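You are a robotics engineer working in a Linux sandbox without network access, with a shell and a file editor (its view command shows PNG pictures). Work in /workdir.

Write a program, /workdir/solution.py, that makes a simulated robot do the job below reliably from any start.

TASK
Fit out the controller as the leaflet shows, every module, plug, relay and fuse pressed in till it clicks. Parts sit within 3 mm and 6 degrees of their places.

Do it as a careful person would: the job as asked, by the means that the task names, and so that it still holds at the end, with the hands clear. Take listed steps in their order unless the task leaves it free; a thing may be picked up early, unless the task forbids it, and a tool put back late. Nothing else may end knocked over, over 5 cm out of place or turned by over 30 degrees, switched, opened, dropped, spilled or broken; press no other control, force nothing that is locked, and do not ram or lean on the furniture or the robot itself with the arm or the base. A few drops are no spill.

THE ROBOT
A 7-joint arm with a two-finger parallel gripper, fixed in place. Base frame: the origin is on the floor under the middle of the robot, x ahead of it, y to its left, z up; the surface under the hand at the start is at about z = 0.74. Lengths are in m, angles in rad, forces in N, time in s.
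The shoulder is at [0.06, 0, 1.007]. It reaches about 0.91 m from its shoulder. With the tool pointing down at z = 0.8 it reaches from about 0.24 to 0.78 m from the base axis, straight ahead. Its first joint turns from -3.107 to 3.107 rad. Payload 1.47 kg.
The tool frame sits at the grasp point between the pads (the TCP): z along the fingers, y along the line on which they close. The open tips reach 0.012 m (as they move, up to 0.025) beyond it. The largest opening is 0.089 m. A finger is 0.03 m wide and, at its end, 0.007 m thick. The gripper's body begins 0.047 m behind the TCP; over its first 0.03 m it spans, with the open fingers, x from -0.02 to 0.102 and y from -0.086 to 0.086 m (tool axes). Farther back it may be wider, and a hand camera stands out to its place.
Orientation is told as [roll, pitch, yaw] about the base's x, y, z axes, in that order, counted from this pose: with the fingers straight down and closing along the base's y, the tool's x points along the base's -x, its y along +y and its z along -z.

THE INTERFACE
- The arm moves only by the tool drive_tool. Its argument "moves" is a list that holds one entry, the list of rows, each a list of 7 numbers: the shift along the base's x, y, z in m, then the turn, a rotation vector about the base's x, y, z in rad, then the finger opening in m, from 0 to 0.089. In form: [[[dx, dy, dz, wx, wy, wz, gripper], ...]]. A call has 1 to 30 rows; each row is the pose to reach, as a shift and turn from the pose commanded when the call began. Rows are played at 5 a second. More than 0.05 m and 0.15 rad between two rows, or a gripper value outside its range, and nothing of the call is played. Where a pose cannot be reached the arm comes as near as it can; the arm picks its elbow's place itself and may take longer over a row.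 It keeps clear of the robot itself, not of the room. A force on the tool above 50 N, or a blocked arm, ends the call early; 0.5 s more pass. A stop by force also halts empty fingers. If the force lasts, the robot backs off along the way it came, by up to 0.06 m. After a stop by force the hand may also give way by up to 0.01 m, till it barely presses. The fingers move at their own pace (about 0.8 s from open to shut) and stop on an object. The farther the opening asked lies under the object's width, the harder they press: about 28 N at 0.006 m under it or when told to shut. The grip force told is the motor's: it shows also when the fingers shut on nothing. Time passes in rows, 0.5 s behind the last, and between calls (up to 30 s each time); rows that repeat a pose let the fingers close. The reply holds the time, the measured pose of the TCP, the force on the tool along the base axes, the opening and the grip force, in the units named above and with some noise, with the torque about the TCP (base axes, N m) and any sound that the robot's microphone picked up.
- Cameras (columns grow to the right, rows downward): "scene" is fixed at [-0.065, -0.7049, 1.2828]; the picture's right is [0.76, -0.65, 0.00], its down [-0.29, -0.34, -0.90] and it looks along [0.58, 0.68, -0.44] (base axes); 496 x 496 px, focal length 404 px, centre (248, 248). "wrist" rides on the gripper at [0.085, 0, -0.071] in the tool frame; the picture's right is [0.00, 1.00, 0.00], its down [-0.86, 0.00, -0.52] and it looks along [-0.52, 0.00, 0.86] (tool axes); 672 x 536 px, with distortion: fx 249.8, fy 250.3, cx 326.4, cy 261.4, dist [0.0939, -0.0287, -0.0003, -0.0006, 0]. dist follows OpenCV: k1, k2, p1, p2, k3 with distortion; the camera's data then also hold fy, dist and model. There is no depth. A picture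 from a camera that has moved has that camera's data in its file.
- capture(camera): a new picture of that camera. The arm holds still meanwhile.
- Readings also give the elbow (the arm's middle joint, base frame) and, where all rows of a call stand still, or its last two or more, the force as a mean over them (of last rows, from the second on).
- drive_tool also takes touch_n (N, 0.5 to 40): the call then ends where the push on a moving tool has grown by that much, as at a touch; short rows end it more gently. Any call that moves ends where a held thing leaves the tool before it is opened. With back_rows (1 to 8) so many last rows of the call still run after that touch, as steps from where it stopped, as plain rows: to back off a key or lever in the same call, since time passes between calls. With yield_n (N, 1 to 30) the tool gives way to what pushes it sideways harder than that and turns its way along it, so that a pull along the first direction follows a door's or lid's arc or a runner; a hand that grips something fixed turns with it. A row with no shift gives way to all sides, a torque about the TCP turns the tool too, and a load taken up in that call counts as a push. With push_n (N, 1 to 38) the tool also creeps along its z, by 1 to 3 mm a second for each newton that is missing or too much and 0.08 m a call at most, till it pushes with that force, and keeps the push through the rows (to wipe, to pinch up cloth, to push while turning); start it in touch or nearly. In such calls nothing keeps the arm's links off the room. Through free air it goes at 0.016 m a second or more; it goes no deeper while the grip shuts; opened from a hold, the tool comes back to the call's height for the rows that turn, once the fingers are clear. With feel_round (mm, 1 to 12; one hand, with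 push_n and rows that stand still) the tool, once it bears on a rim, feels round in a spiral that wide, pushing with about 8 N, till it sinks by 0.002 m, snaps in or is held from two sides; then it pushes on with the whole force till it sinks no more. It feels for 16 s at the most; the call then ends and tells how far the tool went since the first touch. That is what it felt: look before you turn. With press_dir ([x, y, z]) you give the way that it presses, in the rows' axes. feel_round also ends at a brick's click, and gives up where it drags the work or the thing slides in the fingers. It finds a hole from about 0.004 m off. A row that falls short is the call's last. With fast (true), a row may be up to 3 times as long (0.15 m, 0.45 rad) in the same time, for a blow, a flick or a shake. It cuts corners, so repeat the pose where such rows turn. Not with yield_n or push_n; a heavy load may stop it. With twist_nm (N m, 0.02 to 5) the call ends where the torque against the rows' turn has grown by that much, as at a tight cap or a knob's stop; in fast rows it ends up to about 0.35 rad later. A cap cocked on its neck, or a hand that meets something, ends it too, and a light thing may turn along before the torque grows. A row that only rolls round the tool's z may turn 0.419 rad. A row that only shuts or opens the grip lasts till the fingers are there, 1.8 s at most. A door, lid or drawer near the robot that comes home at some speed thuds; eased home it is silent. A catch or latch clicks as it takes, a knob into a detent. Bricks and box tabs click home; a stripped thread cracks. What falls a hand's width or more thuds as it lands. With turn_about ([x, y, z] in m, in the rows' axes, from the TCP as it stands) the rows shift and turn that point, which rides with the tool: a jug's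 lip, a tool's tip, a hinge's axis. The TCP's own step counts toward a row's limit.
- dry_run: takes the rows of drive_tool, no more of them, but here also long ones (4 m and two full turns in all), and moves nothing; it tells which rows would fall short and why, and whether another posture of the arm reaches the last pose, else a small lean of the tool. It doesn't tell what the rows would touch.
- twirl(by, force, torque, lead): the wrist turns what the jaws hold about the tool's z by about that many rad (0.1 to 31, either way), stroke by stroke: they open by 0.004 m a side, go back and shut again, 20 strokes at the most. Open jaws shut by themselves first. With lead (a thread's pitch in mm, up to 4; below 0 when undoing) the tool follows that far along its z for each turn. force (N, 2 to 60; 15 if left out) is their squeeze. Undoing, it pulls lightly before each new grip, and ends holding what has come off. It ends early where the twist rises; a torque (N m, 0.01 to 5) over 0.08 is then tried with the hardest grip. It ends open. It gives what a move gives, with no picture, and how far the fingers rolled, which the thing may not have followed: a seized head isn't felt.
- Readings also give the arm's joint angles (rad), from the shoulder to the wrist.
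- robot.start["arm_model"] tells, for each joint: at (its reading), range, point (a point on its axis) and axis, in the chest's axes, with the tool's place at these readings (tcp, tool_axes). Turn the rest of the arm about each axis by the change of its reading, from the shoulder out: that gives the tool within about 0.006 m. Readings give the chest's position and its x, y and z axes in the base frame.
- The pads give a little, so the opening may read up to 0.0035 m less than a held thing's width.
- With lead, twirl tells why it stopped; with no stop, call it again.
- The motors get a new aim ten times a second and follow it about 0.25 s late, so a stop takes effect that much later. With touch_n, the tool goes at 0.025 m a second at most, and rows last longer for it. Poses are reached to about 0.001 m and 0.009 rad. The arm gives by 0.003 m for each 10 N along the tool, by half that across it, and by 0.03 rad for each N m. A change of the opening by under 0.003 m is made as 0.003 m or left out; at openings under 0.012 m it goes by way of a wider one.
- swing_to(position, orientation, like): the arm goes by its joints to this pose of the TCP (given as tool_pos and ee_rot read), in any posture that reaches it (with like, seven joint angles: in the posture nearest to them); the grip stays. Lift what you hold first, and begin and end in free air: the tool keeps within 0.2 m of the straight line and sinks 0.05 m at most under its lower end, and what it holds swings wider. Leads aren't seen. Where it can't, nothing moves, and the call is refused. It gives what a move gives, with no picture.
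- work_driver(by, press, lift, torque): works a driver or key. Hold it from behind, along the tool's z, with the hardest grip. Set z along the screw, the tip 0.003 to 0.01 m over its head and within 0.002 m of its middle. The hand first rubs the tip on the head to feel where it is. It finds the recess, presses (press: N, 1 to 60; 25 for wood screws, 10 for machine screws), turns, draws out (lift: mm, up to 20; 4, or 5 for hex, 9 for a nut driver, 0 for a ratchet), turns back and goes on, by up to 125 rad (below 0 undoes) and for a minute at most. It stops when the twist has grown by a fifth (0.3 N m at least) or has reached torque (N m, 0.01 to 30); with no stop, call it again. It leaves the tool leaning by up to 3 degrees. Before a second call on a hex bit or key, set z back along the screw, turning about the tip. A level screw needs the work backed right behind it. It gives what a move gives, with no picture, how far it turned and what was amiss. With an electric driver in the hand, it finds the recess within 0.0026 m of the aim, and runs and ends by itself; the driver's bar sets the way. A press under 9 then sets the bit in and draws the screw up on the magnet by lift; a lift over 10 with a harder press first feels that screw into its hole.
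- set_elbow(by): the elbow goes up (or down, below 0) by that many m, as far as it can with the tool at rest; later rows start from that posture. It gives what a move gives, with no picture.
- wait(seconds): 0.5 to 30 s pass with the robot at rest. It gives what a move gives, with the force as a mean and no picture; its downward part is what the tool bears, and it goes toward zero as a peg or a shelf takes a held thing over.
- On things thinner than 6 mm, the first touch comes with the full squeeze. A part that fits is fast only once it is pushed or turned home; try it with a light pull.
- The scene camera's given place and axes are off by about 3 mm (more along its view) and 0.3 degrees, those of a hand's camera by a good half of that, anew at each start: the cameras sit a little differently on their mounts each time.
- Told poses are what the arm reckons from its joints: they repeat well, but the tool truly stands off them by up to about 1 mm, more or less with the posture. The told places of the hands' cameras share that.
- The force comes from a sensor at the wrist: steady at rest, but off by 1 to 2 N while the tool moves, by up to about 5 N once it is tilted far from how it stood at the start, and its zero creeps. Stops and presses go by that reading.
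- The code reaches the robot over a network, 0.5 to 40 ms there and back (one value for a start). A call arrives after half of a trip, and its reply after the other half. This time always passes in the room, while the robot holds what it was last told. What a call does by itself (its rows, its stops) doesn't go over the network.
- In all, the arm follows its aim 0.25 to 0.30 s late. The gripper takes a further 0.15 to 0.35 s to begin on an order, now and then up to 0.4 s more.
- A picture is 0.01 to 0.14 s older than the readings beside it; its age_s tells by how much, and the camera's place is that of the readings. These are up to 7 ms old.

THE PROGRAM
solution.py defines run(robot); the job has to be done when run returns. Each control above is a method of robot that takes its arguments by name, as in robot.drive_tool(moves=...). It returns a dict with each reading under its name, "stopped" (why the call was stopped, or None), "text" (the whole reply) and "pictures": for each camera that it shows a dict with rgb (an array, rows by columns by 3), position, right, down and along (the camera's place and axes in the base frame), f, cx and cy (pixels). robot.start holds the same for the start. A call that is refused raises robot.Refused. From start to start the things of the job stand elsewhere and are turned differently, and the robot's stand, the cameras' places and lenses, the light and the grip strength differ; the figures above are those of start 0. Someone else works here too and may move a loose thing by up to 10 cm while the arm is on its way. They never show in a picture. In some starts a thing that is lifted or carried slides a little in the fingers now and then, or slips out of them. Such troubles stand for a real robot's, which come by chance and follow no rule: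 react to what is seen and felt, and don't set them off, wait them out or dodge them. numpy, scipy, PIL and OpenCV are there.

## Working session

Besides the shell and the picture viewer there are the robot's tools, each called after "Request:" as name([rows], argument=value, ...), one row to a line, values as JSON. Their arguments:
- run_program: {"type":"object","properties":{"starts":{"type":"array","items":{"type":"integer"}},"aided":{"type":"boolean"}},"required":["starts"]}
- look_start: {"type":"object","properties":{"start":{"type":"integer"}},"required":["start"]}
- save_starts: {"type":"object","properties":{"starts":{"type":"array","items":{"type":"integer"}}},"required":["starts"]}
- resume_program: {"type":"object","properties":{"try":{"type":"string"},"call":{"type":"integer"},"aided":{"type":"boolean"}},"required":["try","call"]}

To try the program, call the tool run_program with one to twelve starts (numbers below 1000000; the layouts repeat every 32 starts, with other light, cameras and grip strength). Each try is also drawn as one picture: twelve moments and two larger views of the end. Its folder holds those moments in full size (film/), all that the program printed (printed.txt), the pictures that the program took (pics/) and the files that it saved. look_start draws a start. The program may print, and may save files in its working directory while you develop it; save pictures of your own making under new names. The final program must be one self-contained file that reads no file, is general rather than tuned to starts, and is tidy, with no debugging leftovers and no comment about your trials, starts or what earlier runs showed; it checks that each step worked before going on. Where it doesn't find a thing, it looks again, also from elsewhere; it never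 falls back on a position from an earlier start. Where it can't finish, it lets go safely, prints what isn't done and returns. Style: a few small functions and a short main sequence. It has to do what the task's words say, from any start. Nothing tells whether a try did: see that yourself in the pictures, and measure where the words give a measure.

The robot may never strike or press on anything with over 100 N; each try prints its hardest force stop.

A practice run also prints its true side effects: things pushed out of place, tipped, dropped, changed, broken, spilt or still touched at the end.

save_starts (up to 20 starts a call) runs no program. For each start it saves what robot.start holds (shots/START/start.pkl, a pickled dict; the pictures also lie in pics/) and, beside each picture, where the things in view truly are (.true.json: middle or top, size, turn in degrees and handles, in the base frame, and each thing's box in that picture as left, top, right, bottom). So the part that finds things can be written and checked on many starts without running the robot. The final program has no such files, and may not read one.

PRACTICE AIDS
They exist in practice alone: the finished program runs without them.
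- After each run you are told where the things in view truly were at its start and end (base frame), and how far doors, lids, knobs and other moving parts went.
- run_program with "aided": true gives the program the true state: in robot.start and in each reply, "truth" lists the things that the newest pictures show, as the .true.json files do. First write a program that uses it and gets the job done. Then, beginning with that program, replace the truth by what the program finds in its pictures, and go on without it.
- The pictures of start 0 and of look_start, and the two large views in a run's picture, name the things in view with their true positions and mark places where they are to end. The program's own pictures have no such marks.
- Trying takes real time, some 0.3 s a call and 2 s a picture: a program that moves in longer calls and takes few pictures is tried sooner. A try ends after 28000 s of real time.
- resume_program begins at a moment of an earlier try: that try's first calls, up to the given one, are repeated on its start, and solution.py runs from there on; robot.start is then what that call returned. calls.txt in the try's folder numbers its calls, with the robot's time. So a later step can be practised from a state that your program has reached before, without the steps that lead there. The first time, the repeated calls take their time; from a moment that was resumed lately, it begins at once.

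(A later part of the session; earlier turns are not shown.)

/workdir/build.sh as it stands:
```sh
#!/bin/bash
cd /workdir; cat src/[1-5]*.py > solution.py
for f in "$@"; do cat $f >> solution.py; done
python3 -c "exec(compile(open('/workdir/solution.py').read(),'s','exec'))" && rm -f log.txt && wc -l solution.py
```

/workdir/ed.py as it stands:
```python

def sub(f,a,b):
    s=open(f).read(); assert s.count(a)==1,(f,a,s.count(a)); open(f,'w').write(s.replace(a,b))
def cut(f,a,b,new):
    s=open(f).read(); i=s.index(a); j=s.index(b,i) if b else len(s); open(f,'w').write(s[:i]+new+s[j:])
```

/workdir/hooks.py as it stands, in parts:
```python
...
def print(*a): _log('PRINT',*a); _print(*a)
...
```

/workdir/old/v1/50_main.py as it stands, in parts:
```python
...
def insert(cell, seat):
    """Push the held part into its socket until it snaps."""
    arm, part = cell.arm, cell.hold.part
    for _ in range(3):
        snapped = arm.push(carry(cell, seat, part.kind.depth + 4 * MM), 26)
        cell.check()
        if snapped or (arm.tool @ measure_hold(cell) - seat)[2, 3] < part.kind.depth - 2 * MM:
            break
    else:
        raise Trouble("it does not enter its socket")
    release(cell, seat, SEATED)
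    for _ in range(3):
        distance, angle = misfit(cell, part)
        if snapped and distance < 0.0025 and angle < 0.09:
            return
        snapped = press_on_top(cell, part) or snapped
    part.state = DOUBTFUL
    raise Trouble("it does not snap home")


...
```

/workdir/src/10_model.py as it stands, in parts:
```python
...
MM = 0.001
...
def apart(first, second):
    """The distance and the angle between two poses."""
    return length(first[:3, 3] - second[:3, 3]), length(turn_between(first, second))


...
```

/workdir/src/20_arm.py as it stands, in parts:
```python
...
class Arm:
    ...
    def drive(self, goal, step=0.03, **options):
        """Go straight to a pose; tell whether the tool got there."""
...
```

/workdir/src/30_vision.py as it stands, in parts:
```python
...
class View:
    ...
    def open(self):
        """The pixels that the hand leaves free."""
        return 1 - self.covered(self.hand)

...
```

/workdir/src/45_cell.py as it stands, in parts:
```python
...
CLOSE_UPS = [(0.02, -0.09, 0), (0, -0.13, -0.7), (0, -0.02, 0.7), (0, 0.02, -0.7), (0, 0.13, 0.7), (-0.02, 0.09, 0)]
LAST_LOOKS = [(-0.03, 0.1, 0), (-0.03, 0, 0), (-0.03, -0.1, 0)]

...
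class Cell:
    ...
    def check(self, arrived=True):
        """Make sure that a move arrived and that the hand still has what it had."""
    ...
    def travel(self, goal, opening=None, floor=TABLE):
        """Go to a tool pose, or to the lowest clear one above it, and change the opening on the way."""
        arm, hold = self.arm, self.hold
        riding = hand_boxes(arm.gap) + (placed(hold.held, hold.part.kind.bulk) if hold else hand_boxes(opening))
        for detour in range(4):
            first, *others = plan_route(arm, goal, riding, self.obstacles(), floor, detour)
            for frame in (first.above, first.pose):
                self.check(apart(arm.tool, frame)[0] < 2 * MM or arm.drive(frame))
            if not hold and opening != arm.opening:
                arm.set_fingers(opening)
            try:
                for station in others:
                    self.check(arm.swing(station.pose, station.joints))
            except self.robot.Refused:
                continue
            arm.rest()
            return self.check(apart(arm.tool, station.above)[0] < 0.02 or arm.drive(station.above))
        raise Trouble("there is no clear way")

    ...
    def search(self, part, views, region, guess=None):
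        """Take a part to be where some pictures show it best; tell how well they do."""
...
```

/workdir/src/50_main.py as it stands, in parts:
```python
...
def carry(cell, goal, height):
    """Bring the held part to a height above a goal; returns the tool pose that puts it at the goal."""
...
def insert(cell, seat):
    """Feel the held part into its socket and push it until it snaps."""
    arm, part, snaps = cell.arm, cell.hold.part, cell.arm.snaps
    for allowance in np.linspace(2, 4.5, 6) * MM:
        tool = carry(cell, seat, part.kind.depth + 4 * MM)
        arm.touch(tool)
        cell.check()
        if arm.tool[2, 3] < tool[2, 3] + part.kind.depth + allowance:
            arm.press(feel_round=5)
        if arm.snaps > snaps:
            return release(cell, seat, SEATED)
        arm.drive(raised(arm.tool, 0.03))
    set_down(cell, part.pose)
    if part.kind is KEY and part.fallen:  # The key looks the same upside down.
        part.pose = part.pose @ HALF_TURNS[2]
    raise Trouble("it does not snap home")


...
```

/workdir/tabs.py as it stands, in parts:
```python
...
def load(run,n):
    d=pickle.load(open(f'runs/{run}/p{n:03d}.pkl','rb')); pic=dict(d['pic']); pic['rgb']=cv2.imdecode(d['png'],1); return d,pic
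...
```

```bash
cd /workdir && grep -B14 -A22 "UNSEATED" runs/032_start160/log.txt | grep -v "refine [^m]" | cut -c1-190; echo; awk '$2>340 && $2<372' runs/032_start164/calls.txt | tr '\n' ';'; grep -A40 "did not get" runs/032_start164/log.txt | grep "MOVE\|press\|slide"| cut -c1-200
```

```text
[416|624|p44]   refine memory key [0.69, 0.74] moved [ 0.   0.  -0.2]  ERR[-0.7  1.  -0.2] dyaw1 tilt0 
[416|625|p44]  EXAMINE memory key doubtful
[435|645|p47]  find memory key [45, 46, 47] region [0.781, 0.289, 0.045] 0.69 [781.6 288.3 753. ] yaw166 up[0.0, 0.0, 1.0]  ERR[-0.4  0.3  0. ] dyaw180 tilt0
[435|646|p47]   refine memory key [0.72, 0.72] moved [ 0.   0.1 -1.3]  ERR[-0.3  0.4 -1.3] dyaw-0 tilt0 
[435|646|p47] MOVE memory key seat from [781.7 288.4 751.7] yaw-14 up[0.0, 0.0, 1.0] axis 1  lean 25 twist 0.7 tip [6.4 0.  5.2]
[446|655|p49]   held (array([0.3, 1.2, 0. ]), [-0.1, 0.67], ' ERR[-0.   0.6 -1.3] dyaw0 tilt0')
[446|655|p49]   gripped 0.0141 28.1
[450|662|p50]   slide 1.0 [-0.2  0.  -0.6] [-0.   0.4 -0. ]  ERR[-1.1  0.4 -1.6] dyaw-0 tilt0
[454|666|p50]    drive fell short [1.  0.2 5.3] [ 0.1 -0.2 -0.2] [-0.8  0.4  1.4] stopped in row 7: th
[473|694|p50]   press {'feel_round': 5} snaps 0 went [-4.7 -0.7 -2.6] [ 7.4 -2.5  1.1]
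[477|700|p51] UNSEATED processor module  ERR[ 1.8  0.2 -3.5] dyaw-0 tilt5
[477|701|p51]   slide 1.0 [ 0.1  0.  -0.3] [-0.   0.9 -0. ]  ERR[-0.1  0.2 -1.3] dyaw0 tilt0
[480|704|p51]    drive fell short [0.6 0.6 9.4] [-0.2 -0.1 -0.1] [-0.5  0.6  0.6] stopped in row 4: th
[496|728|p51]   press {'feel_round': 5} snaps 1 went [  0.4  -1.7 -10.9] [-0.1  0.7  1. ]
[506|737|p51]    drive fell short [-0.2 -0.2  1.9] [ 0.1 -0.2 -0.3] [-0.4  0.3  0.7] stopped in row 13: t
[509|742|p51]   press {'slant': 0.42} snaps 0 went [ 0.   0.3 -0.1] [ 0.1 -0.2  4.1]
[520|751|p51]    drive fell short [ 0.1 -0.1  2.1] [ 0.1 -0.2 -0.3] [0.  0.3 0.6] stopped in row 30: t
[524|755|p51]   press {'slant': 0.42} snaps 0 went [-0.1  0.   0. ] [0.9 0.  2.7]
[525|758|p51] MOVE blue plug seat from [695.7 222.  752.3] yaw-36 up[0.0, 0.0, 1.0] axis 1  lean 0 twist 1.0 tip [-0.  0. -2.]
[538|771|p53]   held (array([-0.6,  0.5,  0. ]), [0.36, 0.69], ' ERR[-0.9  0.2 -0.9] dyaw-0 tilt0')
[538|771|p53]   gripped 0.016 27.7
[543|778|p54]   slide 1.0 [-0.1 -0.  -0.1] [ 0.  -0.1  0. ]  ERR[-1.3  0.7 -1. ] dyaw-0 tilt0
[547|783|p54]    drive fell short [ 0.9 -0.8  5.5] [-0.1 -0.2 -0. ] [0.6 0.  1.1] stopped in row 6: th
[555|795|p54]   press {'feel_round': 5} snaps 1 went [ 0.3  0.4 -6.7] [ 0.4 -0.2  0.3]
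[564|804|p54]    drive fell short [-0.4  0.2  1.9] [0.  0.  0.2] [0.1 0.2 0.5] stopped in row 13: t
[567|810|p54]   press {'slant': 0.42} snaps 0 went [-0.2 -0.2 -0.1] [ 1.4 -0.3  2.9]
[577|818|p54]    drive fell short [ 0.1 -0.4  2. ] [0.  0.  0.2] [-0.2  0.2  0.7] stopped in row 30: t
[581|823|p54]   press {'slant': 0.42} snaps 0 went [0. 0. 0.] [-0.2 -0.2  4.1]
[582|825|p54] MOVE red plug seat from [ 506.1 -366.4  753. ] yaw-11 up[0.0, 0.0, 1.0] axis 1  lean 0 twist -0.5 tip [-0.  0. -2.]

195 340.1 s drive_tool;196 341.2 s drive_tool;197 342.2 s drive_tool;198 345.1 s drive_tool;199 347.7 s swing_to;200 348.8 s wait;201 348.8 s capture;202 351.4 s drive_tool;203 354.2 s drive_tool;204 355.9 s drive_tool;205 355.9 s capture;206 357.1 s drive_tool;207 359.2 s swing_to;208 360.2 s wait;209 361.4 s drive_tool;210 362.4 s drive_tool;211 363.4 s drive_tool;212 364.4 s drive_tool;213 366.5 s drive_tool;214 367.6 s drive_tool;215 368.8 s drive_tool;216 369.8 s drive_tool;217 371.0 s drive_tool;[411|647|p47] MOVE analogue module to [ 380. -420.  768.] yaw-48 up[0.0, 0.0, 1.0] from [ 645.5 -145.3  780.1] yaw0 up[-0.0, 1.0, 0.0] axis 0  lean 45 twist 1.1 tip [0.  1.4 1.4]
[442|675|p50]   slide 1.0 [-0.  -0.1  0.1] [-0.  0. -0.]  ERR[-0.8 -0.3  1.4] dyaw0 tilt0
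[460|693|p53] MOVE analogue module seat from [ 381.7 -420.2  768. ] yaw-48 up[0.0, 0.0, 1.0] axis 1  lean 0 twist -0.1 tip [-0.  0. -8.]
[476|710|p56]   slide 1.0 [-0.   0.   0.1] [ 0.  -0.1 -0. ]  ERR[ 1.4 -2.  -0.5] dyaw-0 tilt0
[486|721|p56]   press {'feel_round': 5} snaps 1 went [-0.7 -0.4 -7.3] [ 2.   0.8 -1.1]
[500|734|p56]   press {'slant': 0.42} snaps 0 went [-0.1  0.2 -0.4] [0.2 1.2 3.9]
[501|736|p56] MOVE bus module seat from [674.3 211.4 768. ] yaw13 up[0.0, 0.0, 1.0] axis 1  lean 5 twist 0.1 tip [ 0.5  0.  -6. ]
[520|759|p59]   slide 1.0 [-0.3  0.  -7.2] [-0.  -0.5 -0. ]  ERR[ 0.5 -2.  -0.2] dyaw0 tilt0
```

```bash
cd /workdir && cat > tstat.py <<'EOF'
import glob,re,sys,collections
import numpy as np
hist=collections.Counter(); fails=[]; pops=0; rows=[]
for f in sorted(sum((glob.glob(f'runs/{r}_*/log.txt') for r in sys.argv[1:]),[])):
    n=0; name=None; last=None
    for l in open(f):
        if 'heard: pop' in l: pops+=1; print(f,l[:60].strip())
        m=re.search(r'MOVE (.*?) (seat|to) .*axis (\d).*lean (\d+)',l)
        if m: n=0; name,axis,lean=m[1],int(m[3]),int(m[4])
        m=re.search(r'fell short \[(.*?)\]',l)
        if m: last=[float(x) for x in m[1].split()]
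        m=re.search(r"feel_round.*snaps (\d) went \[(.*?)\] \[(.*?)\]",l)
        if m:
            n+=1; ok=int(m[1])>0
            rows.append((name,axis,lean,n,ok,last[2]))
            if ok: hist[n]+=1
            else: fails.append((f[5:17],name,axis,lean,n,last,m[2],m[3]))
print(sorted(hist.items()),pops)
by=collections.defaultdict(list)
for name,axis,lean,n,ok,z in rows:
    if n==1: by[name.split()[-1]].append(ok); by['lean',lean//10].append(ok)
for k,v in by.items(): print(k,len(v),round(np.mean(v),3))
for x in fails[-45:]: print(*x)
EOF
python3 tstat.py 025 027 030 032
```

```text
runs/032_start164/log.txt [364|575|p41]    reply ['heard: pop']
[(1, 834), (2, 41), (3, 4), (4, 1)] 1
module 264 0.886
('lean', 0) 735 0.959
('lean', 1) 45 0.889
('lean', 3) 42 0.929
plug 220 0.982
key 45 0.956
relay 220 0.955
('lean', 2) 46 0.87
fuse 132 0.992
('lean', 4) 11 0.818
('lean', 5) 2 0.5
025_start79/ power module 1 55 1 [-0.2, -0.1, 9.1] -5.1 -0.1 -6.7  0.4  0.4 -1.5
025_start97/ relay 1 5 1 [0.8, 0.2, 8.3] -1.1  1.7 -4.  0.2 0.8 1.7
025_start98/ bus module 1 0 1 [0.3, 0.2, 8.5] -2.9  0.4 -6.5  0.6  0.  -0.1
027_start106 processor module 1 10 1 [0.5, -0.1, 7.2] -2.  -2.  -5.2  1.8  0.2 -0.1
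027_start106 processor module 1 10 2 [0.8, -0.1, 7.0] -2.5 -0.5 -5.2  2.2 -0.2 -0.3
027_start106 processor module 1 10 3 [-0.2, 1.1, 9.5] -1.3 -2.4 -7.3  1.6  0.6 -0.1
027_start106 output module 0 15 1 [-0.2, -0.7, 9.0] -0.4 -0.6 -5.6  7.6 -4.8  2.5
027_start109 output module 1 25 1 [0.4, 0.6, 8.4] -1.8  0.  -6.8  1.8  1.9 -0.3
027_start109 relay 1 5 1 [0.5, 0.5, 7.8] -1.5  1.  -3.6 -0.2  1.3  1.7
027_start109 relay 1 5 1 [0.8, 0.3, 8.3] -0.4  0.2 -2.4  3.8 -4.5  4.5
027_start110 input module 1 0 1 [0.0, 0.5, 8.0] -1.2 -1.6 -6.5  1.3  0.3 -0.6
027_start128 bus module 1 15 1 [0.4, -0.0, 8.9]  0.2  0.4 -4.7  2.2 -4.7  1.5
027_start129 input module 1 0 1 [-0.2, 0.1, 8.8] -2.3  0.  -7.6  0.7  0.2 -0.5
027_start130 input module 1 0 1 [-0.3, 0.2, 8.8] -0.9 -0.2 -7.2  2.9  0.1 -0.3
030_start132 supply plug 1 0 1 [0.4, 0.4, 5.9] -3.6 -0.7 -2.3 10.5 -1.3  1.8
030_start132 relay 1 5 1 [0.2, -0.4, 6.5] -1.   1.5 -2.6  0.6 -0.2  2.3
030_start133 input module 1 15 1 [0.2, 0.3, 8.1] -1.5 -0.7 -5.5  1.7  0.1 -1.3
030_start134 bus module 1 0 1 [0.3, -0.5, 8.2] -4.2 -0.2 -4.7 0.4 0.1 0.7
030_start134 bus module 1 0 2 [-0.0, -0.4, 8.7] -4.1  0.  -5.4  0.5 -0.9  0.6
030_start135 input module 1 0 1 [0.7, -0.5, 7.2] -0.5  0.3 -3.3  5.7 -3.8  1.1
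030_start135 output module 1 45 1 [-0.0, -1.0, 7.9]  0.4  0.5 -4.5  2.6 -2.   1.9
030_start135 bus module 1 0 1 [0.7, -0.1, 7.5] -0.4 -0.2 -3.6  0.9 -2.6  5.5
030_start138 analogue module 1 7 1 [0.9, -0.2, 9.2] -6.1  0.4 -5.3  1.3 -0.6 -0.8
030_start139 processor module 1 25 1 [-0.1, 0.7, 8.4] -1.7  0.8 -7.2 0.1 1.7 0.5
030_start139 output module 1 30 1 [0.3, 0.4, 8.8] -0.2  1.6 -5.4   2.4 -12.3  -0.4
030_start140 processor module 1 0 1 [-0.4, 0.7, 8.7] -0.3  0.4 -6.3 1.5 0.2 5.2
030_start140 analogue module 1 0 1 [-0.1, 1.1, 8.5] -1.  -1.5 -7.3  1.2  0.8 -0.5
030_start140 analogue module 1 0 2 [-0.0, 0.8, 8.1] -1.1 -0.8 -6.7  1.2  0.5 -0.6
030_start140 4 A fuse 1 5 1 [-0.1, -0.4, 5.1] -1.1  1.2  0.  -0.1  0.5  1.5
030_start141 input module 1 0 1 [0.4, 0.1, 8.4]  0.5  1.1 -3.4   0.5 -11.5   1.5
030_start141 output module 1 25 1 [0.2, 0.3, 8.7] -2.4 -0.9 -4.4 11.9  1.5  2. 
030_start141 output module 1 25 2 [0.3, 0.8, 7.5] -5.1  0.3 -3.   8.2 -6.7 -0.3
030_start142 power module 1 10 1 [0.4, -0.1, 7.5] -0.3 -0.2 -5.3  2.6  0.6 -3.5
032_start143 analogue module 1 20 1 [0.7, -0.6, 6.3] -0.3  0.3 -3.2  1.8 -4.5  0.1
032_start143 analogue module 1 20 2 [0.4, -0.2, 6.4]  0.1  0.9 -3.2  0.3 -9.6  0.5
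032_start160 memory key 1 25 1 [1.0, 0.2, 5.3] -4.7 -0.7 -2.6  7.4 -2.5  1.1
032_start162 power module 1 20 1 [0.0, 0.6, 7.4] -1.  -1.2 -5.2  3.6  1.5 -2. 
032_start162 processor module 1 30 1 [0.4, 0.4, 7.1] -1.7 -0.9 -6.6  2.7  0.7 -0.8
032_start162 relay 1 5 1 [-0.1, 1.0, 7.1] -2.1 -0.6  0.4 8.9 1.4 2.2
032_start164 relay 1 30 1 [-0.2, -0.4, 7.5] -6.3 -1.9 -3.4 4.1 4.7 2.4
032_start166 relay 1 5 1 [0.9, 0.0, 8.9]  2.5  1.8 -4.1   3.5 -12.9   2.5
032_start167 input module 1 0 1 [1.1, -0.5, 7.1] -0.1  0.  -3.2  3.  -0.3  1.3
032_start167 output module 1 45 1 [0.6, -0.8, 8.8] -5.5  0.2 -7.1 -1.3  0.4  1.8
032_start167 bus module 1 0 1 [0.8, -0.3, 8.3]  0.8  0.  -5.   4.5 -0.7 -0.3
032_start169 bus module 1 0 1 [0.6, -0.3, 7.7] -1.7 -1.5 -5.8  0.9 -0.6 -0.3
```

```bash
cd /workdir && python3 - <<'EOF'
import glob,re,numpy as np
R=[]
for f in sorted(glob.glob('runs/02[2457]_*/log.txt')+glob.glob('runs/03[02]_*/log.txt')):
    for l in open(f):
        m=re.search(r'slide 1.0 \[(.*?)\] \[(.*?)\](?:  ERR\[(.*?)\])?',l)
        if m:
            a=np.array(m[1].split(),float); b=np.array(m[2].split(),float); e=np.array(m[3].split(),float) if m[3] else np.zeros(3)
            R.append((np.linalg.norm(a),np.linalg.norm(b),np.linalg.norm(e),f[5:17],l.strip()[:120]))
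s=np.array([r[0] for r in R]); print(len(s),[(t,int((s>t).sum())) for t in (2,4,6,8,10,12,15)])
for r in sorted(R,key=lambda r:-r[0])[:8]: print(r[3:])
print()
for r in sorted(R,key=lambda r:-r[1])[:5]: print(r[3:])
print()
for r in [r for r in sorted(R,key=lambda r:-r[2]) if r[2]<25][:8]: print(r[3:])
EOF
python3 - <<'EOF'
import pickle,numpy as np
np.set_printoptions(precision=4,suppress=True)
d=pickle.load(open('/workdir/runs/032_start164/p041.pkl','rb')); print(d['tool'], d['held'])
EOF
```

```text
1396 [(2, 57), (4, 26), (6, 14), (8, 3), (10, 3), (12, 3), (15, 2)]
('022_start46/', '[354|342|p45]   slide 1.0 [ -5.   -0.2 -22.9] [-0.  -0.3 -0. ]  ERR[-1.2  0.2 -1.7] dyaw0 tilt0')
('025_start98/', '[268|340|p33]   slide 1.0 [  0.1   0.2 -19. ] [-0. -0. -0.]  ERR[2.2 0.7 0.4] dyaw0 tilt1')
('024_start71/', '[247|260|p33]   slide 1.0 [  3.1   0.  -14. ] [ 0.  -0.2 -0. ]  ERR[2.5 1.4 4.4] dyaw0 tilt0')
('025_start97/', '[363|406|p51]   slide 1.0 [ 5.9 -0.1 -4.7] [ -0. -13.  -0.]  ERR[-1.3 -0.8 -0.5] dyaw-0 tilt13')
('032_start164', '[520|759|p59]   slide 1.0 [-0.3  0.  -7.2] [-0.  -0.5 -0. ]  ERR[ 0.5 -2.  -0.2] dyaw0 tilt0')
('027_start106', '[138|216|p24]   slide 1.0 [-0.4  0.  -7.1] [-0.  -0.3  0. ]  ERR[-0.3  1.3 -0. ] dyaw0 tilt0')
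('032_start166', '[340|509|p49]   slide 1.0 [-0.4 -0.  -7.1] [-0.  0.  0.]  ERR[-0.8 -1.2 -0.2] dyaw0 tilt0')
('027_start106', '[156|234|p25]   slide 1.0 [-0.4  0.  -7. ] [-0.  -0.7  0. ]  ERR[-0.5  1.2 -0.1] dyaw0 tilt1')

('025_start97/', '[363|406|p51]   slide 1.0 [ 5.9 -0.1 -4.7] [ -0. -13.  -0.]  ERR[-1.3 -0.8 -0.5] dyaw-0 tilt13')
('030_start141', '[499|623|p61]   slide 1.0 [ 1.6  0.3 -0.3] [ 0.  10.2 -0. ]  ERR[ 0.4 -0.1  0.2] dyaw-0 tilt10')
('030_start139', '[1082|1139|p97]   slide 1.0 [-1.1  2.6  0.3] [-0.   5.5 -0. ]')
('027_start129', '[175|274|p29]   slide 1.0 [ 0.  -5.7 -3.2] [-0.  -2.5  0. ]  ERR[ 0.4 -0.1 -0.2] dyaw0 tilt3')
('024_start76/', '[192|226|p28]   slide 1.0 [-0.4 -0.   0.9] [-0.  -2.2  0. ]  ERR[ 0.5 -0.7  0.1] dyaw-0 tilt2')

('022_start36/', '[109|160|p24]   slide 1.0 [ 1.4 -0.1 -3.1] [-0.7 -1.1 -0.3]  ERR[-10.   -5.6  -3.3] dyaw8 tilt0')
('030_start132', '[125|256|p24]   slide 1.0 [ 1.4 -0.   0.4] [0.6 1.1 0.3]  ERR[-10.5  -4.6   0.3] dyaw8 tilt0')
('024_start71/', '[247|260|p33]   slide 1.0 [  3.1   0.  -14. ] [ 0.  -0.2 -0. ]  ERR[2.5 1.4 4.4] dyaw0 tilt0')
('024_start68/', '[119|162|p24]   slide 1.0 [0.  0.  0.1] [ 0.  -0.1 -0. ]  ERR[-2.3 -2.8 -0.4] dyaw-0 tilt0')
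('025_start75/', '[493|532|p51]   slide 1.0 [-0.5  0.   0.5] [ 0.  -0.1 -0. ]  ERR[-0.8 -2.  -2.8] dyaw2 tilt93')
('022_start33/', '[676|617|p66]   slide 1.0 [-0.3 -0.  -0.3] [-0.  0. -0.]  ERR[-2.9 -1.  -1.4] dyaw0 tilt0')
('030_start135', '[658|743|p54]   slide 1.0 [-0.9 -0.  -0.8] [-0.  -0.1 -0. ]  ERR[-2.5  1.1 -1.7] dyaw-0 tilt0')
('032_start166', '[801|1059|p76]   slide 1.0 [-0.5 -0.  -0.4] [-0.   0.1  0. ]  ERR[-2.3 -1.1 -1.9] dyaw0 tilt0')
[[ 0.4816 -0.8314  0.2773  0.761 ]
 [-0.7189 -0.5557 -0.4175 -0.368 ]
 [ 0.5012  0.0017 -0.8653  0.7832]
 [ 0.      0.      0.      1.    ]] None
```

```bash
cd /workdir && python3 - <<'EOF'
from ed import *
sub('src/45_cell.py','''            return self.check(apart(arm.tool, station.above)[0] < 0.02 or arm.drive(station.above))''',
'''            arrived = apart(arm.tool, station.above)[0] < 0.02 or arm.drive(station.above, touch_n=5)
            return self.check(arrived or bool(hold))  # A part that has slid in the fingers may touch early.''')
sub('src/45_cell.py','LAST_LOOKS = [(-0.03, 0.1, 0), (-0.03, 0, 0), (-0.03, -0.1, 0)]','LAST_LOOKS = [(-0.03, -0.1, 0), (-0.03, 0.1, 0), (-0.03, 0, 0)]')
sub('src/50_main.py','''    arm, part, snaps = cell.arm, cell.hold.part, cell.arm.snaps
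    for allowance in np.linspace(2, 4.5, 6) * MM:
        tool = carry(cell, seat, part.kind.depth + 4 * MM)
''','''    arm, part = cell.arm, cell.hold.part
    for allowance in np.linspace(2, 4.5, 6) * MM:
        tool, snaps = carry(cell, seat, part.kind.depth + 4 * MM), arm.snaps
''')
EOF
./build.sh hooks.py
```

```text
1475 solution.py
```

Request:
run_program(starts=[170,171,172,173,174,175,192,193,194,195,196], aided=true)

```text
start 170: the program ran to its end; ended at 1033 s after 610 calls; force stops 1, the hardest at 50 N; side effects: none; picture: runs/033_start170/film.png
truly, at the start (base frame, m): grey power module middle [0.609, 0.46, 0.771], turned -96.0 degrees; orange supply plug middle [0.613, -0.221, 0.753], turned -82.0 degrees; black processor module middle [0.733, -0.28, 0.771], turned -78.0 degrees; purple memory key middle [0.619, 0.349, 0.753], turned -81.0 degrees; blue input module middle [0.717, 0.291, 0.771], turned -85.0 degrees; blue terminal plug middle [0.532, 0.277, 0.753], turned -120.0 degrees; red output module middle [0.674, -0.449, 0.771], turned -52.0 degrees; red terminal plug middle [0.666, -0.345, 0.753], turned -111.0 degrees; yellow analogue module middle [0.797, -0.349, 0.771], turned -95.0 degrees; yellow terminal plug middle [0.543, -0.225, 0.753], turned -109.0 degrees; green bus module middle [0.692, 0.188, 0.771], turned -88.0 degrees; green terminal plug middle [0.567, 0.18, 0.753], turned -92.0 degrees; plug-in relay middle [0.437, 0.272, 0.758], turned -84.0 degrees; plug-in relay middle [0.421, -0.282, 0.758], turned -111.0 degrees; plug-in relay middle [0.441, 0.211, 0.758], turned -100.0 degrees; plug-in relay middle [0.466, -0.341, 0.758], turned -126.0 degrees
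truly, at the end (base frame, m): grey power module middle [0.646, 0.116, 0.787], turned -90.0 degrees; orange supply plug middle [0.628, 0.116, 0.825], turned -90.0 degrees; black processor module middle [0.646, 0.048, 0.787], turned -90.0 degrees; purple memory key middle [0.628, 0.048, 0.825], turned -90.0 degrees; blue input module middle [0.646, -0.01, 0.787], turned -90.0 degrees; blue terminal plug middle [0.628, -0.01, 0.825], turned -90.0 degrees; red output module middle [0.646, -0.062, 0.787], turned -90.0 degrees; red terminal plug middle [0.628, -0.062, 0.825], turned -90.0 degrees; yellow analogue module middle [0.646, -0.114, 0.787], turned -90.0 degrees; yellow terminal plug middle [0.628, -0.114, 0.825], turned -90.0 degrees; green bus module middle [0.646, -0.166, 0.787], turned -90.0 degrees; green terminal plug middle [0.628, -0.166, 0.825], turned -90.0 degrees; plug-in relay middle [0.539, 0.04, 0.776], turned -90.0 degrees; plug-in relay middle [0.539, -0.006, 0.776], turned -90.0 degrees; plug-in relay middle [0.539, 0.132, 0.776], turned -90.0 degrees; plug-in relay middle [0.539, -0.052, 0.776], turned -90.0 degrees
All parts are fitted.

start 171: the program ran to its end; ended at 1067 s after 610 calls; force stops 0; side effects: none; picture: runs/033_start171/film.png
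truly, at the start (base frame, m): grey power module middle [0.726, 0.434, 0.771], turned -110.0 degrees; orange supply plug middle [0.603, -0.307, 0.753], turned -71.0 degrees; black processor module middle [0.782, -0.264, 0.771], turned -63.0 degrees; purple memory key middle [0.551, 0.28, 0.753], turned -116.0 degrees; blue input module middle [0.788, 0.306, 0.771], turned -121.0 degrees; blue terminal plug middle [0.606, 0.269, 0.753], turned -93.0 degrees; red output module middle [0.683, -0.45, 0.771], turned -67.0 degrees; red terminal plug middle [0.587, -0.367, 0.753], turned -103.0 degrees; yellow analogue module middle [0.68, -0.343, 0.771], turned -76.0 degrees; yellow terminal plug middle [0.657, -0.229, 0.753], turned -77.0 degrees; green bus module middle [0.669, 0.198, 0.771], turned -76.0 degrees; green terminal plug middle [0.536, 0.244, 0.753], turned -93.0 degrees; plug-in relay middle [0.624, 0.401, 0.758], turned -117.0 degrees; plug-in relay middle [0.507, -0.231, 0.758], turned -117.0 degrees; plug-in relay middle [0.378, 0.241, 0.758], turned -59.0 degrees; plug-in relay middle [0.423, -0.337, 0.758], turned -76.0 degrees
truly, at the end (base frame, m): grey power module middle [0.646, 0.116, 0.787], turned -90.0 degrees; orange supply plug middle [0.628, 0.116, 0.825], turned -90.0 degrees; black processor module middle [0.646, 0.048, 0.787], turned -90.0 degrees; purple memory key middle [0.628, 0.048, 0.825], turned -90.0 degrees; blue input module middle [0.646, -0.01, 0.787], turned -90.0 degrees; blue terminal plug middle [0.628, -0.01, 0.825], turned -90.0 degrees; red output module middle [0.646, -0.062, 0.787], turned -90.0 degrees; red terminal plug middle [0.628, -0.062, 0.825], turned -90.0 degrees; yellow analogue module middle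 [0.646, -0.114, 0.787], turned -90.0 degrees; yellow terminal plug middle [0.628, -0.114, 0.825], turned -90.0 degrees; green bus module middle [0.646, -0.166, 0.787], turned -90.0 degrees; green terminal plug middle [0.628, -0.166, 0.825], turned -90.0 degrees; plug-in relay middle [0.539, -0.052, 0.776], turned -90.0 degrees; plug-in relay middle [0.539, 0.04, 0.776], turned -90.0 degrees; plug-in relay middle [0.539, 0.086, 0.776], turned -90.0 degrees; plug-in relay middle [0.539, -0.006, 0.776], turned -90.0 degrees
All parts are fitted.

start 172: the program ran to its end; ended at 1083 s after 650 calls; force stops 0; side effects: none; picture: runs/033_start172/film.png
truly, at the start (base frame, m): grey power module middle [0.755, 0.391, 0.771], turned -75.0 degrees; orange supply plug middle [0.48, -0.142, 0.753], turned -61.0 degrees; black processor module middle [0.71, -0.228, 0.771], turned -68.0 degrees; purple memory key middle [0.554, 0.383, 0.753], turned -111.0 degrees; blue input module middle [0.801, 0.262, 0.771], turned -82.0 degrees; blue terminal plug middle [0.522, 0.241, 0.753], turned -69.0 degrees; red output module middle [0.715, -0.423, 0.771], turned -64.0 degrees; red terminal plug middle [0.522, -0.333, 0.753], turned -79.0 degrees; yellow analogue module middle [0.659, -0.341, 0.771], turned -100.0 degrees; yellow terminal plug middle [0.471, -0.221, 0.753], turned -79.0 degrees; green bus module middle [0.69, 0.222, 0.771], turned -88.0 degrees; green terminal plug middle [0.475, 0.123, 0.753], turned -117.0 degrees; plug-in relay middle [0.448, 0.259, 0.758], turned -130.0 degrees; plug-in relay middle [0.414, -0.178, 0.758], turned -58.0 degrees; plug-in relay middle [0.635, 0.288, 0.758], turned -51.0 degrees; plug-in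 relay middle [0.39, -0.256, 0.758], turned -116.0 degrees
truly, at the end (base frame, m): grey power module middle [0.646, 0.116, 0.787], turned -90.0 degrees; orange supply plug middle [0.628, 0.116, 0.825], turned -90.0 degrees; black processor module middle [0.646, 0.048, 0.787], turned -90.0 degrees; purple memory key middle [0.628, 0.048, 0.825], turned -90.0 degrees; blue input module middle [0.646, -0.01, 0.787], turned -90.0 degrees; blue terminal plug middle [0.628, -0.01, 0.825], turned -90.0 degrees; red output module middle [0.646, -0.062, 0.787], turned -90.0 degrees; red terminal plug middle [0.628, -0.062, 0.825], turned -90.0 degrees; yellow analogue module middle [0.646, -0.114, 0.787], turned -90.0 degrees; yellow terminal plug middle [0.628, -0.114, 0.825], turned -90.0 degrees; green bus module middle [0.646, -0.166, 0.787], turned -90.0 degrees; green terminal plug middle [0.628, -0.166, 0.825], turned -90.0 degrees; plug-in relay middle [0.539, 0.086, 0.777], turned -90.0 degrees; plug-in relay middle [0.539, 0.04, 0.776], turned -90.0 degrees; plug-in relay middle [0.539, -0.052, 0.776], turned -90.0 degrees; plug-in relay middle [0.539, -0.006, 0.776], turned -90.0 degrees
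2 A fuse: it slipped out of the fingers
All parts are fitted.

start 173: the program ran to its end; ended at 1143 s after 685 calls; force stops 0; side effects: none; picture: runs/033_start173/film.png
truly, at the start (base frame, m): grey power module middle [0.761, 0.41, 0.771], turned -63.0 degrees; orange supply plug middle [0.522, -0.282, 0.753], turned -53.0 degrees; black processor module middle [0.72, -0.248, 0.771], turned -98.0 degrees; purple memory key middle [0.586, 0.342, 0.753], turned -58.0 degrees; blue input module middle [0.726, 0.316, 0.771], turned -116.0 degrees; blue terminal plug middle [0.499, 0.3, 0.753], turned -73.0 degrees; red output module middle [0.726, -0.423, 0.771], turned -108.0 degrees; red terminal plug middle [0.444, -0.364, 0.753], turned -132.0 degrees; yellow analogue module middle [0.686, -0.354, 0.771], turned -86.0 degrees; yellow terminal plug middle [0.44, -0.282, 0.753], turned -100.0 degrees; green bus module middle [0.67, 0.231, 0.771], turned -117.0 degrees; green terminal plug middle [0.492, 0.226, 0.753], turned -111.0 degrees; plug-in relay middle [0.639, 0.39, 0.758], turned -126.0 degrees; plug-in relay middle [0.642, -0.247, 0.758], turned -108.0 degrees; plug-in relay middle [0.4, 0.287, 0.758], turned -58.0 degrees; plug-in relay middle [0.505, -0.233, 0.758], turned -77.0 degrees
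truly, at the end (base frame, m): grey power module middle [0.646, 0.116, 0.787], turned -90.0 degrees; orange supply plug middle [0.628, 0.116, 0.825], turned -90.0 degrees; black processor module middle [0.646, 0.048, 0.787], turned -90.0 degrees; purple memory key middle [0.628, 0.048, 0.825], turned -90.0 degrees; blue input module middle [0.646, -0.01, 0.787], turned -90.0 degrees; blue terminal plug middle [0.628, -0.01, 0.825], turned -90.0 degrees; red output module middle [0.646, -0.062, 0.787], turned -90.0 degrees; red terminal plug middle [0.628, -0.062, 0.825], turned -90.0 degrees; yellow analogue module middle [0.646, -0.114, 0.787], turned -90.0 degrees; yellow terminal plug middle [0.628, -0.114, 0.825], turned -90.0 degrees; green bus module middle [0.646, -0.166, 0.787], turned -90.0 degrees; green terminal plug middle [0.628, -0.166, 0.825], turned -90.0 degrees; plug-in relay middle [0.539, -0.052, 0.776], turned -90.0 degrees; plug-in relay middle [0.539, -0.006, 0.776], turned -90.0 degrees; plug-in relay middle [0.539, 0.086, 0.776], turned -90.0 degrees; plug-in relay middle [0.539, 0.04, 0.776], turned -90.0 degrees
processor module: the hand did not get where it should
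relay: it slipped out of the fingers
All parts are fitted.

start 174: the program ran to its end; ended at 1109 s after 633 calls; force stops 0; side effects: none; picture: runs/033_start174/film.png
truly, at the start (base frame, m): grey power module middle [0.656, 0.419, 0.771], turned -56.0 degrees; orange supply plug middle [0.535, -0.257, 0.753], turned -91.0 degrees; black processor module middle [0.693, -0.256, 0.771], turned -93.0 degrees; purple memory key middle [0.455, 0.367, 0.753], turned -120.0 degrees; blue input module middle [0.669, 0.32, 0.771], turned -92.0 degrees; blue terminal plug middle [0.493, 0.19, 0.753], turned -122.0 degrees; red output module middle [0.717, -0.438, 0.771], turned -85.0 degrees; red terminal plug middle [0.465, -0.328, 0.753], turned -82.0 degrees; yellow analogue module middle [0.671, -0.333, 0.771], turned -88.0 degrees; yellow terminal plug middle [0.52, -0.331, 0.753], turned -57.0 degrees; green bus module middle [0.663, 0.246, 0.771], turned -63.0 degrees; green terminal plug middle [0.582, 0.21, 0.753], turned -80.0 degrees; plug-in relay middle [0.45, 0.411, 0.758], turned -120.0 degrees; plug-in relay middle [0.383, -0.205, 0.758], turned -54.0 degrees; plug-in relay middle [0.525, 0.332, 0.758], turned -86.0 degrees; plug-in relay middle [0.483, -0.246, 0.758], turned -69.0 degrees
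truly, at the end (base frame, m): grey power module middle [0.645, 0.116, 0.787], turned -90.0 degrees; orange supply plug middle [0.628, 0.116, 0.825], turned -90.0 degrees; black processor module middle [0.646, 0.048, 0.787], turned -90.0 degrees; purple memory key middle [0.628, 0.048, 0.825], turned -90.0 degrees; blue input module middle [0.646, -0.01, 0.787], turned -90.0 degrees; blue terminal plug middle [0.628, -0.01, 0.825], turned -90.0 degrees; red output module middle [0.646, -0.062, 0.787], turned -90.0 degrees; red terminal plug middle [0.628, -0.062, 0.825], turned -90.0 degrees; yellow analogue module middle [0.646, -0.114, 0.787], turned -90.0 degrees; yellow terminal plug middle [0.628, -0.114, 0.825], turned -90.0 degrees; green bus module middle [0.646, -0.166, 0.787], turned -90.0 degrees; green terminal plug middle [0.628, -0.166, 0.825], turned -90.0 degrees; plug-in relay middle [0.539, -0.052, 0.776], turned -90.0 degrees; plug-in relay middle [0.539, 0.04, 0.776], turned -90.0 degrees; plug-in relay middle [0.539, 0.086, 0.776], turned -90.0 degrees; plug-in relay middle [0.539, -0.006, 0.776], turned -90.0 degrees
All parts are fitted.

start 175: the program ran to its end; ended at 1082 s after 627 calls; force stops 0; side effects: none; picture: runs/033_start175/film.png
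truly, at the start (base frame, m): grey power module middle [0.693, 0.433, 0.771], turned -88.0 degrees; orange supply plug middle [0.698, -0.222, 0.753], turned -82.0 degrees; black processor module middle [0.682, -0.279, 0.771], turned -102.0 degrees; purple memory key middle [0.584, 0.402, 0.753], turned -65.0 degrees; blue input module middle [0.673, 0.349, 0.771], turned -61.0 degrees; blue terminal plug middle [0.572, 0.272, 0.753], turned -58.0 degrees; red output module middle [0.722, -0.435, 0.771], turned -57.0 degrees; red terminal plug middle [0.659, -0.373, 0.753], turned -95.0 degrees; yellow analogue module middle [0.793, -0.267, 0.771], turned -99.0 degrees; yellow terminal plug middle [0.593, -0.311, 0.753], turned -107.0 degrees; green bus module middle [0.654, 0.203, 0.771], turned -90.0 degrees; green terminal plug middle [0.485, 0.245, 0.753], turned -116.0 degrees; plug-in relay middle [0.406, 0.253, 0.758], turned -80.0 degrees; plug-in relay middle [0.514, -0.249, 0.758], turned -78.0 degrees; plug-in relay middle [0.474, 0.327, 0.758], turned -84.0 degrees; plug-in relay middle [0.427, -0.314, 0.758], turned -120.0 degrees
truly, at the end (base frame, m): grey power module middle [0.646, 0.116, 0.787], turned -90.0 degrees; orange supply plug middle [0.628, 0.116, 0.825], turned -90.0 degrees; black processor module middle [0.646, 0.048, 0.787], turned -90.0 degrees; purple memory key middle [0.628, 0.048, 0.825], turned -90.0 degrees; blue input module middle [0.646, -0.01, 0.787], turned -90.0 degrees; blue terminal plug middle [0.628, -0.01, 0.825], turned -90.0 degrees; red output module middle [0.646, -0.062, 0.787], turned -90.0 degrees; red terminal plug middle [0.628, -0.062, 0.825], turned -90.0 degrees; yellow analogue module middle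 [0.646, -0.114, 0.787], turned -90.0 degrees; yellow terminal plug middle [0.628, -0.114, 0.825], turned -90.0 degrees; green bus module middle [0.646, -0.166, 0.787], turned -90.0 degrees; green terminal plug middle [0.628, -0.166, 0.825], turned -90.0 degrees; plug-in relay middle [0.539, 0.086, 0.776], turned -90.0 degrees; plug-in relay middle [0.539, 0.04, 0.776], turned -90.0 degrees; plug-in relay middle [0.539, -0.052, 0.776], turned -90.0 degrees; plug-in relay middle [0.539, -0.006, 0.776], turned -90.0 degrees
All parts are fitted.

start 192: the program ran to its end; ended at 1132 s after 649 calls; force stops 0; side effects: none; picture: runs/033_start192/film.png
truly, at the start (base frame, m): grey power module middle [0.785, 0.338, 0.771], turned -91.0 degrees; orange supply plug middle [0.478, -0.186, 0.753], turned -91.0 degrees; black processor module middle [0.699, -0.285, 0.771], turned -90.0 degrees; purple memory key middle [0.706, 0.266, 0.753], turned -99.0 degrees; blue input module middle [0.672, 0.306, 0.771], turned -92.0 degrees; blue terminal plug middle [0.696, 0.222, 0.753], turned -125.0 degrees; red output module middle [0.798, -0.362, 0.771], turned -91.0 degrees; red terminal plug middle [0.507, -0.367, 0.753], turned -101.0 degrees; yellow analogue module middle [0.686, -0.377, 0.771], turned -116.0 degrees; yellow terminal plug middle [0.601, -0.318, 0.753], turned -91.0 degrees; green bus module middle [0.794, 0.173, 0.771], turned -78.0 degrees; green terminal plug middle [0.636, 0.207, 0.753], turned -81.0 degrees; plug-in relay middle [0.439, 0.342, 0.758], turned -84.0 degrees; plug-in relay middle [0.382, -0.245, 0.758], turned -47.0 degrees; plug-in relay middle [0.426, 0.237, 0.758], turned -98.0 degrees; plug-in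 relay middle [0.399, -0.338, 0.758], turned -70.0 degrees
truly, at the end (base frame, m): grey power module middle [0.646, 0.116, 0.787], turned -90.0 degrees; orange supply plug middle [0.628, 0.116, 0.825], turned -90.0 degrees; black processor module middle [0.646, 0.048, 0.787], turned -90.0 degrees; purple memory key middle [0.628, 0.048, 0.825], turned -90.0 degrees; blue input module middle [0.646, -0.01, 0.787], turned -90.0 degrees; blue terminal plug middle [0.628, -0.01, 0.825], turned -90.0 degrees; red output module middle [0.646, -0.062, 0.787], turned -90.0 degrees; red terminal plug middle [0.628, -0.062, 0.825], turned -90.0 degrees; yellow analogue module middle [0.646, -0.114, 0.787], turned -90.0 degrees; yellow terminal plug middle [0.628, -0.114, 0.825], turned -90.0 degrees; green bus module middle [0.646, -0.166, 0.787], turned -90.0 degrees; green terminal plug middle [0.628, -0.166, 0.825], turned -90.0 degrees; plug-in relay middle [0.539, 0.04, 0.776], turned -90.0 degrees; plug-in relay middle [0.539, -0.006, 0.776], turned -90.0 degrees; plug-in relay middle [0.539, 0.086, 0.776], turned -90.0 degrees; plug-in relay middle [0.539, -0.052, 0.776], turned -90.0 degrees
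power module: it slipped out of the fingers
All parts are fitted.

start 193: the program ran to its end; ended at 2121 s after 1284 calls; force stops 0; side effects: none; picture: runs/033_start193/film.png
truly, at the start (base frame, m): grey power module middle [0.786, 0.333, 0.771], turned -66.0 degrees; orange supply plug middle [0.516, -0.227, 0.753], turned -77.0 degrees; black processor module middle [0.727, -0.252, 0.771], turned -115.0 degrees; purple memory key middle [0.473, 0.427, 0.753], turned -109.0 degrees; blue input module middle [0.659, 0.352, 0.771], turned -80.0 degrees; blue terminal plug middle [0.565, 0.309, 0.753], turned -84.0 degrees; red output module middle [0.788, -0.349, 0.771], turned -75.0 degrees; red terminal plug middle [0.463, -0.27, 0.753], turned -102.0 degrees; yellow analogue module middle [0.678, -0.379, 0.771], turned -107.0 degrees; yellow terminal plug middle [0.589, -0.335, 0.753], turned -114.0 degrees; green bus module middle [0.66, 0.215, 0.771], turned -76.0 degrees; green terminal plug middle [0.574, 0.232, 0.753], turned -59.0 degrees; plug-in relay middle [0.413, 0.32, 0.758], turned -84.0 degrees; plug-in relay middle [0.394, -0.168, 0.758], turned -114.0 degrees; plug-in relay middle [0.405, 0.258, 0.758], turned -86.0 degrees; plug-in relay middle [0.366, -0.239, 0.758], turned -54.0 degrees
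truly, at the end (base frame, m): grey power module middle [0.646, 0.116, 0.787], turned -90.0 degrees; orange supply plug middle [0.628, 0.116, 0.825], turned -90.0 degrees; black processor module middle [0.646, 0.048, 0.787], turned -90.0 degrees; purple memory key middle [0.628, 0.048, 0.825], turned -90.0 degrees; blue input module middle [0.646, -0.01, 0.787], turned -90.0 degrees; blue terminal plug middle [0.628, -0.01, 0.825], turned -90.0 degrees; red output module middle [0.646, -0.062, 0.787], turned -90.0 degrees; red terminal plug middle [0.628, -0.062, 0.825], turned -90.0 degrees; yellow analogue module middle [0.646, -0.114, 0.787], turned -90.0 degrees; yellow terminal plug middle [0.628, -0.114, 0.825], turned -90.0 degrees; green bus module middle [0.645, -0.166, 0.787], turned -89.0 degrees; green terminal plug middle [0.628, -0.166, 0.825], turned 90.0 degrees; plug-in relay middle [0.539, -0.052, 0.776], turned -90.0 degrees; plug-in relay middle [0.539, 0.04, 0.776], turned -90.0 degrees; plug-in relay middle [0.539, 0.086, 0.776], turned -90.0 degrees; plug-in relay middle [0.539, -0.006, 0.776], turned -89.0 degrees
green plug: it slipped out of the fingers
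green plug: it does not snap home
green plug: it does not snap home
green plug: it does not snap home
green plug: it does not snap home
green plug: it does not snap home
green plug: it does not snap home
green plug: it does not snap home
green plug: it does not snap home
green plug: it slipped out of the fingers
All parts are fitted.

start 194: the program ran to its end; ended at 1172 s after 722 calls; force stops 1, the hardest at 50 N; side effects: none; picture: runs/033_start194/film.png
truly, at the start (base frame, m): grey power module middle [0.688, 0.385, 0.771], turned -113.0 degrees; orange supply plug middle [0.617, -0.238, 0.753], turned -81.0 degrees; black processor module middle [0.772, -0.241, 0.771], turned -69.0 degrees; purple memory key middle [0.471, 0.426, 0.753], turned -77.0 degrees; blue input module middle [0.681, 0.293, 0.771], turned -98.0 degrees; blue terminal plug middle [0.461, 0.186, 0.753], turned -114.0 degrees; red output module middle [0.647, -0.429, 0.771], turned -88.0 degrees; red terminal plug middle [0.441, -0.258, 0.753], turned -89.0 degrees; yellow analogue module middle [0.672, -0.355, 0.771], turned -79.0 degrees; yellow terminal plug middle [0.595, -0.373, 0.753], turned -89.0 degrees; green bus module middle [0.656, 0.229, 0.771], turned -107.0 degrees; green terminal plug middle [0.546, 0.209, 0.753], turned -104.0 degrees; plug-in relay middle [0.425, 0.392, 0.758], turned -105.0 degrees; plug-in relay middle [0.417, -0.203, 0.758], turned -57.0 degrees; plug-in relay middle [0.369, 0.174, 0.758], turned -71.0 degrees; plug-in relay middle [0.399, -0.329, 0.758], turned -70.0 degrees
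truly, at the end (base frame, m): grey power module middle [0.646, 0.116, 0.787], turned -90.0 degrees; orange supply plug middle [0.628, 0.116, 0.825], turned -90.0 degrees; black processor module middle [0.646, 0.048, 0.787], turned -90.0 degrees; purple memory key middle [0.628, 0.048, 0.825], turned -90.0 degrees; blue input module middle [0.646, -0.01, 0.787], turned -90.0 degrees; blue terminal plug middle [0.628, -0.01, 0.825], turned -90.0 degrees; red output module middle [0.646, -0.062, 0.787], turned -90.0 degrees; red terminal plug middle [0.628, -0.062, 0.825], turned -90.0 degrees; yellow analogue module middle [0.646, -0.114, 0.787], turned -90.0 degrees; yellow terminal plug middle [0.628, -0.114, 0.825], turned -90.0 degrees; green bus module middle [0.646, -0.166, 0.787], turned -90.0 degrees; green terminal plug middle [0.628, -0.166, 0.825], turned -90.0 degrees; plug-in relay middle [0.539, -0.052, 0.776], turned -90.0 degrees; plug-in relay middle [0.539, 0.04, 0.776], turned -90.0 degrees; plug-in relay middle [0.539, 0.086, 0.776], turned -90.0 degrees; plug-in relay middle [0.539, -0.006, 0.776], turned -90.0 degrees
analogue module: it slipped out of the fingers
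All parts are fitted.

start 195: the program ran to its end; ended at 1240 s after 753 calls; force stops 0; side effects: none; picture: runs/033_start195/film.png
truly, at the start (base frame, m): grey power module middle [0.793, 0.364, 0.771], turned -70.0 degrees; orange supply plug middle [0.474, -0.224, 0.753], turned -87.0 degrees; black processor module middle [0.679, -0.231, 0.771], turned -90.0 degrees; purple memory key middle [0.524, 0.43, 0.753], turned -99.0 degrees; blue input module middle [0.671, 0.362, 0.771], turned -61.0 degrees; blue terminal plug middle [0.459, 0.287, 0.753], turned -96.0 degrees; red output module middle [0.789, -0.426, 0.771], turned -126.0 degrees; red terminal plug middle [0.669, -0.329, 0.753], turned -89.0 degrees; yellow analogue module middle [0.751, -0.336, 0.771], turned -55.0 degrees; yellow terminal plug middle [0.492, -0.272, 0.753], turned -91.0 degrees; green bus module middle [0.695, 0.229, 0.771], turned -112.0 degrees; green terminal plug middle [0.591, 0.22, 0.753], turned -112.0 degrees; plug-in relay middle [0.412, 0.338, 0.758], turned -123.0 degrees; plug-in relay middle [0.465, -0.179, 0.758], turned -58.0 degrees; plug-in relay middle [0.418, 0.239, 0.758], turned -114.0 degrees; plug-in relay middle [0.475, -0.331, 0.758], turned -112.0 degrees
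truly, at the end (base frame, m): grey power module middle [0.646, 0.116, 0.787], turned -90.0 degrees; orange supply plug middle [0.628, 0.116, 0.825], turned -90.0 degrees; black processor module middle [0.646, 0.048, 0.787], turned -90.0 degrees; purple memory key middle [0.628, 0.048, 0.825], turned -90.0 degrees; blue input module middle [0.646, -0.01, 0.787], turned -90.0 degrees; blue terminal plug middle [0.628, -0.01, 0.825], turned -90.0 degrees; red output module middle [0.646, -0.062, 0.787], turned -90.0 degrees; red terminal plug middle [0.628, -0.062, 0.825], turned -90.0 degrees; yellow analogue module middle [0.646, -0.114, 0.787], turned -90.0 degrees; yellow terminal plug middle [0.628, -0.114, 0.825], turned -90.0 degrees; green bus module middle [0.646, -0.166, 0.787], turned -90.0 degrees; green terminal plug middle [0.628, -0.166, 0.825], turned -90.0 degrees; plug-in relay middle [0.539, -0.052, 0.776], turned -90.0 degrees; plug-in relay middle [0.539, 0.04, 0.776], turned -90.0 degrees; plug-in relay middle [0.539, 0.132, 0.776], turned -90.0 degrees; plug-in relay middle [0.539, -0.006, 0.776], turned -90.0 degrees
power module: things are not where they were
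analogue module: it slipped out of the fingers
2 A fuse: it slipped out of the fingers
All parts are fitted.

start 196: the program ran to its end; ended at 1205 s after 713 calls; force stops 0; side effects: none; picture: runs/033_start196/film.png
truly, at the start (base frame, m): grey power module middle [0.793, 0.293, 0.771], turned -68.0 degrees; orange supply plug middle [0.552, -0.305, 0.753], turned -112.0 degrees; black processor module middle [0.744, -0.268, 0.771], turned -93.0 degrees; purple memory key middle [0.516, 0.345, 0.753], turned -117.0 degrees; blue input module middle [0.68, 0.3, 0.771], turned -113.0 degrees; blue terminal plug middle [0.512, 0.292, 0.753], turned -66.0 degrees; red output module middle [0.71, -0.469, 0.771], turned -63.0 degrees; red terminal plug middle [0.465, -0.314, 0.753], turned -59.0 degrees; yellow analogue module middle [0.764, -0.37, 0.771], turned -56.0 degrees; yellow terminal plug middle [0.616, -0.324, 0.753], turned -65.0 degrees; green bus module middle [0.676, 0.213, 0.771], turned -78.0 degrees; green terminal plug middle [0.506, 0.201, 0.753], turned -64.0 degrees; plug-in relay middle [0.404, 0.392, 0.758], turned -77.0 degrees; plug-in relay middle [0.446, -0.163, 0.758], turned -79.0 degrees; plug-in relay middle [0.409, 0.321, 0.758], turned -45.0 degrees; plug-in relay middle [0.599, -0.231, 0.758], turned -112.0 degrees
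truly, at the end (base frame, m): grey power module middle [0.646, 0.116, 0.787], turned -90.0 degrees; orange supply plug middle [0.628, 0.116, 0.825], turned -90.0 degrees; black processor module middle [0.646, 0.048, 0.787], turned -90.0 degrees; purple memory key middle [0.628, 0.048, 0.825], turned -90.0 degrees; blue input module middle [0.646, -0.01, 0.787], turned -90.0 degrees; blue terminal plug middle [0.628, -0.01, 0.825], turned -90.0 degrees; red output module middle [0.645, -0.062, 0.787], turned -90.0 degrees; red terminal plug middle [0.628, -0.062, 0.825], turned -90.0 degrees; yellow analogue module middle [0.646, -0.114, 0.787], turned -90.0 degrees; yellow terminal plug middle [0.628, -0.114, 0.825], turned -90.0 degrees; green bus module middle [0.646, -0.166, 0.787], turned -90.0 degrees; green terminal plug middle [0.628, -0.166, 0.825], turned -90.0 degrees; plug-in relay middle [0.539, -0.052, 0.776], turned -90.0 degrees; plug-in relay middle [0.539, 0.086, 0.776], turned -89.0 degrees; plug-in relay middle [0.539, -0.006, 0.776], turned -89.0 degrees; plug-in relay middle [0.539, 0.04, 0.776], turned -90.0 degrees
input module: it slipped out of the fingers
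green plug: things are not where they were
All parts are fitted.
```

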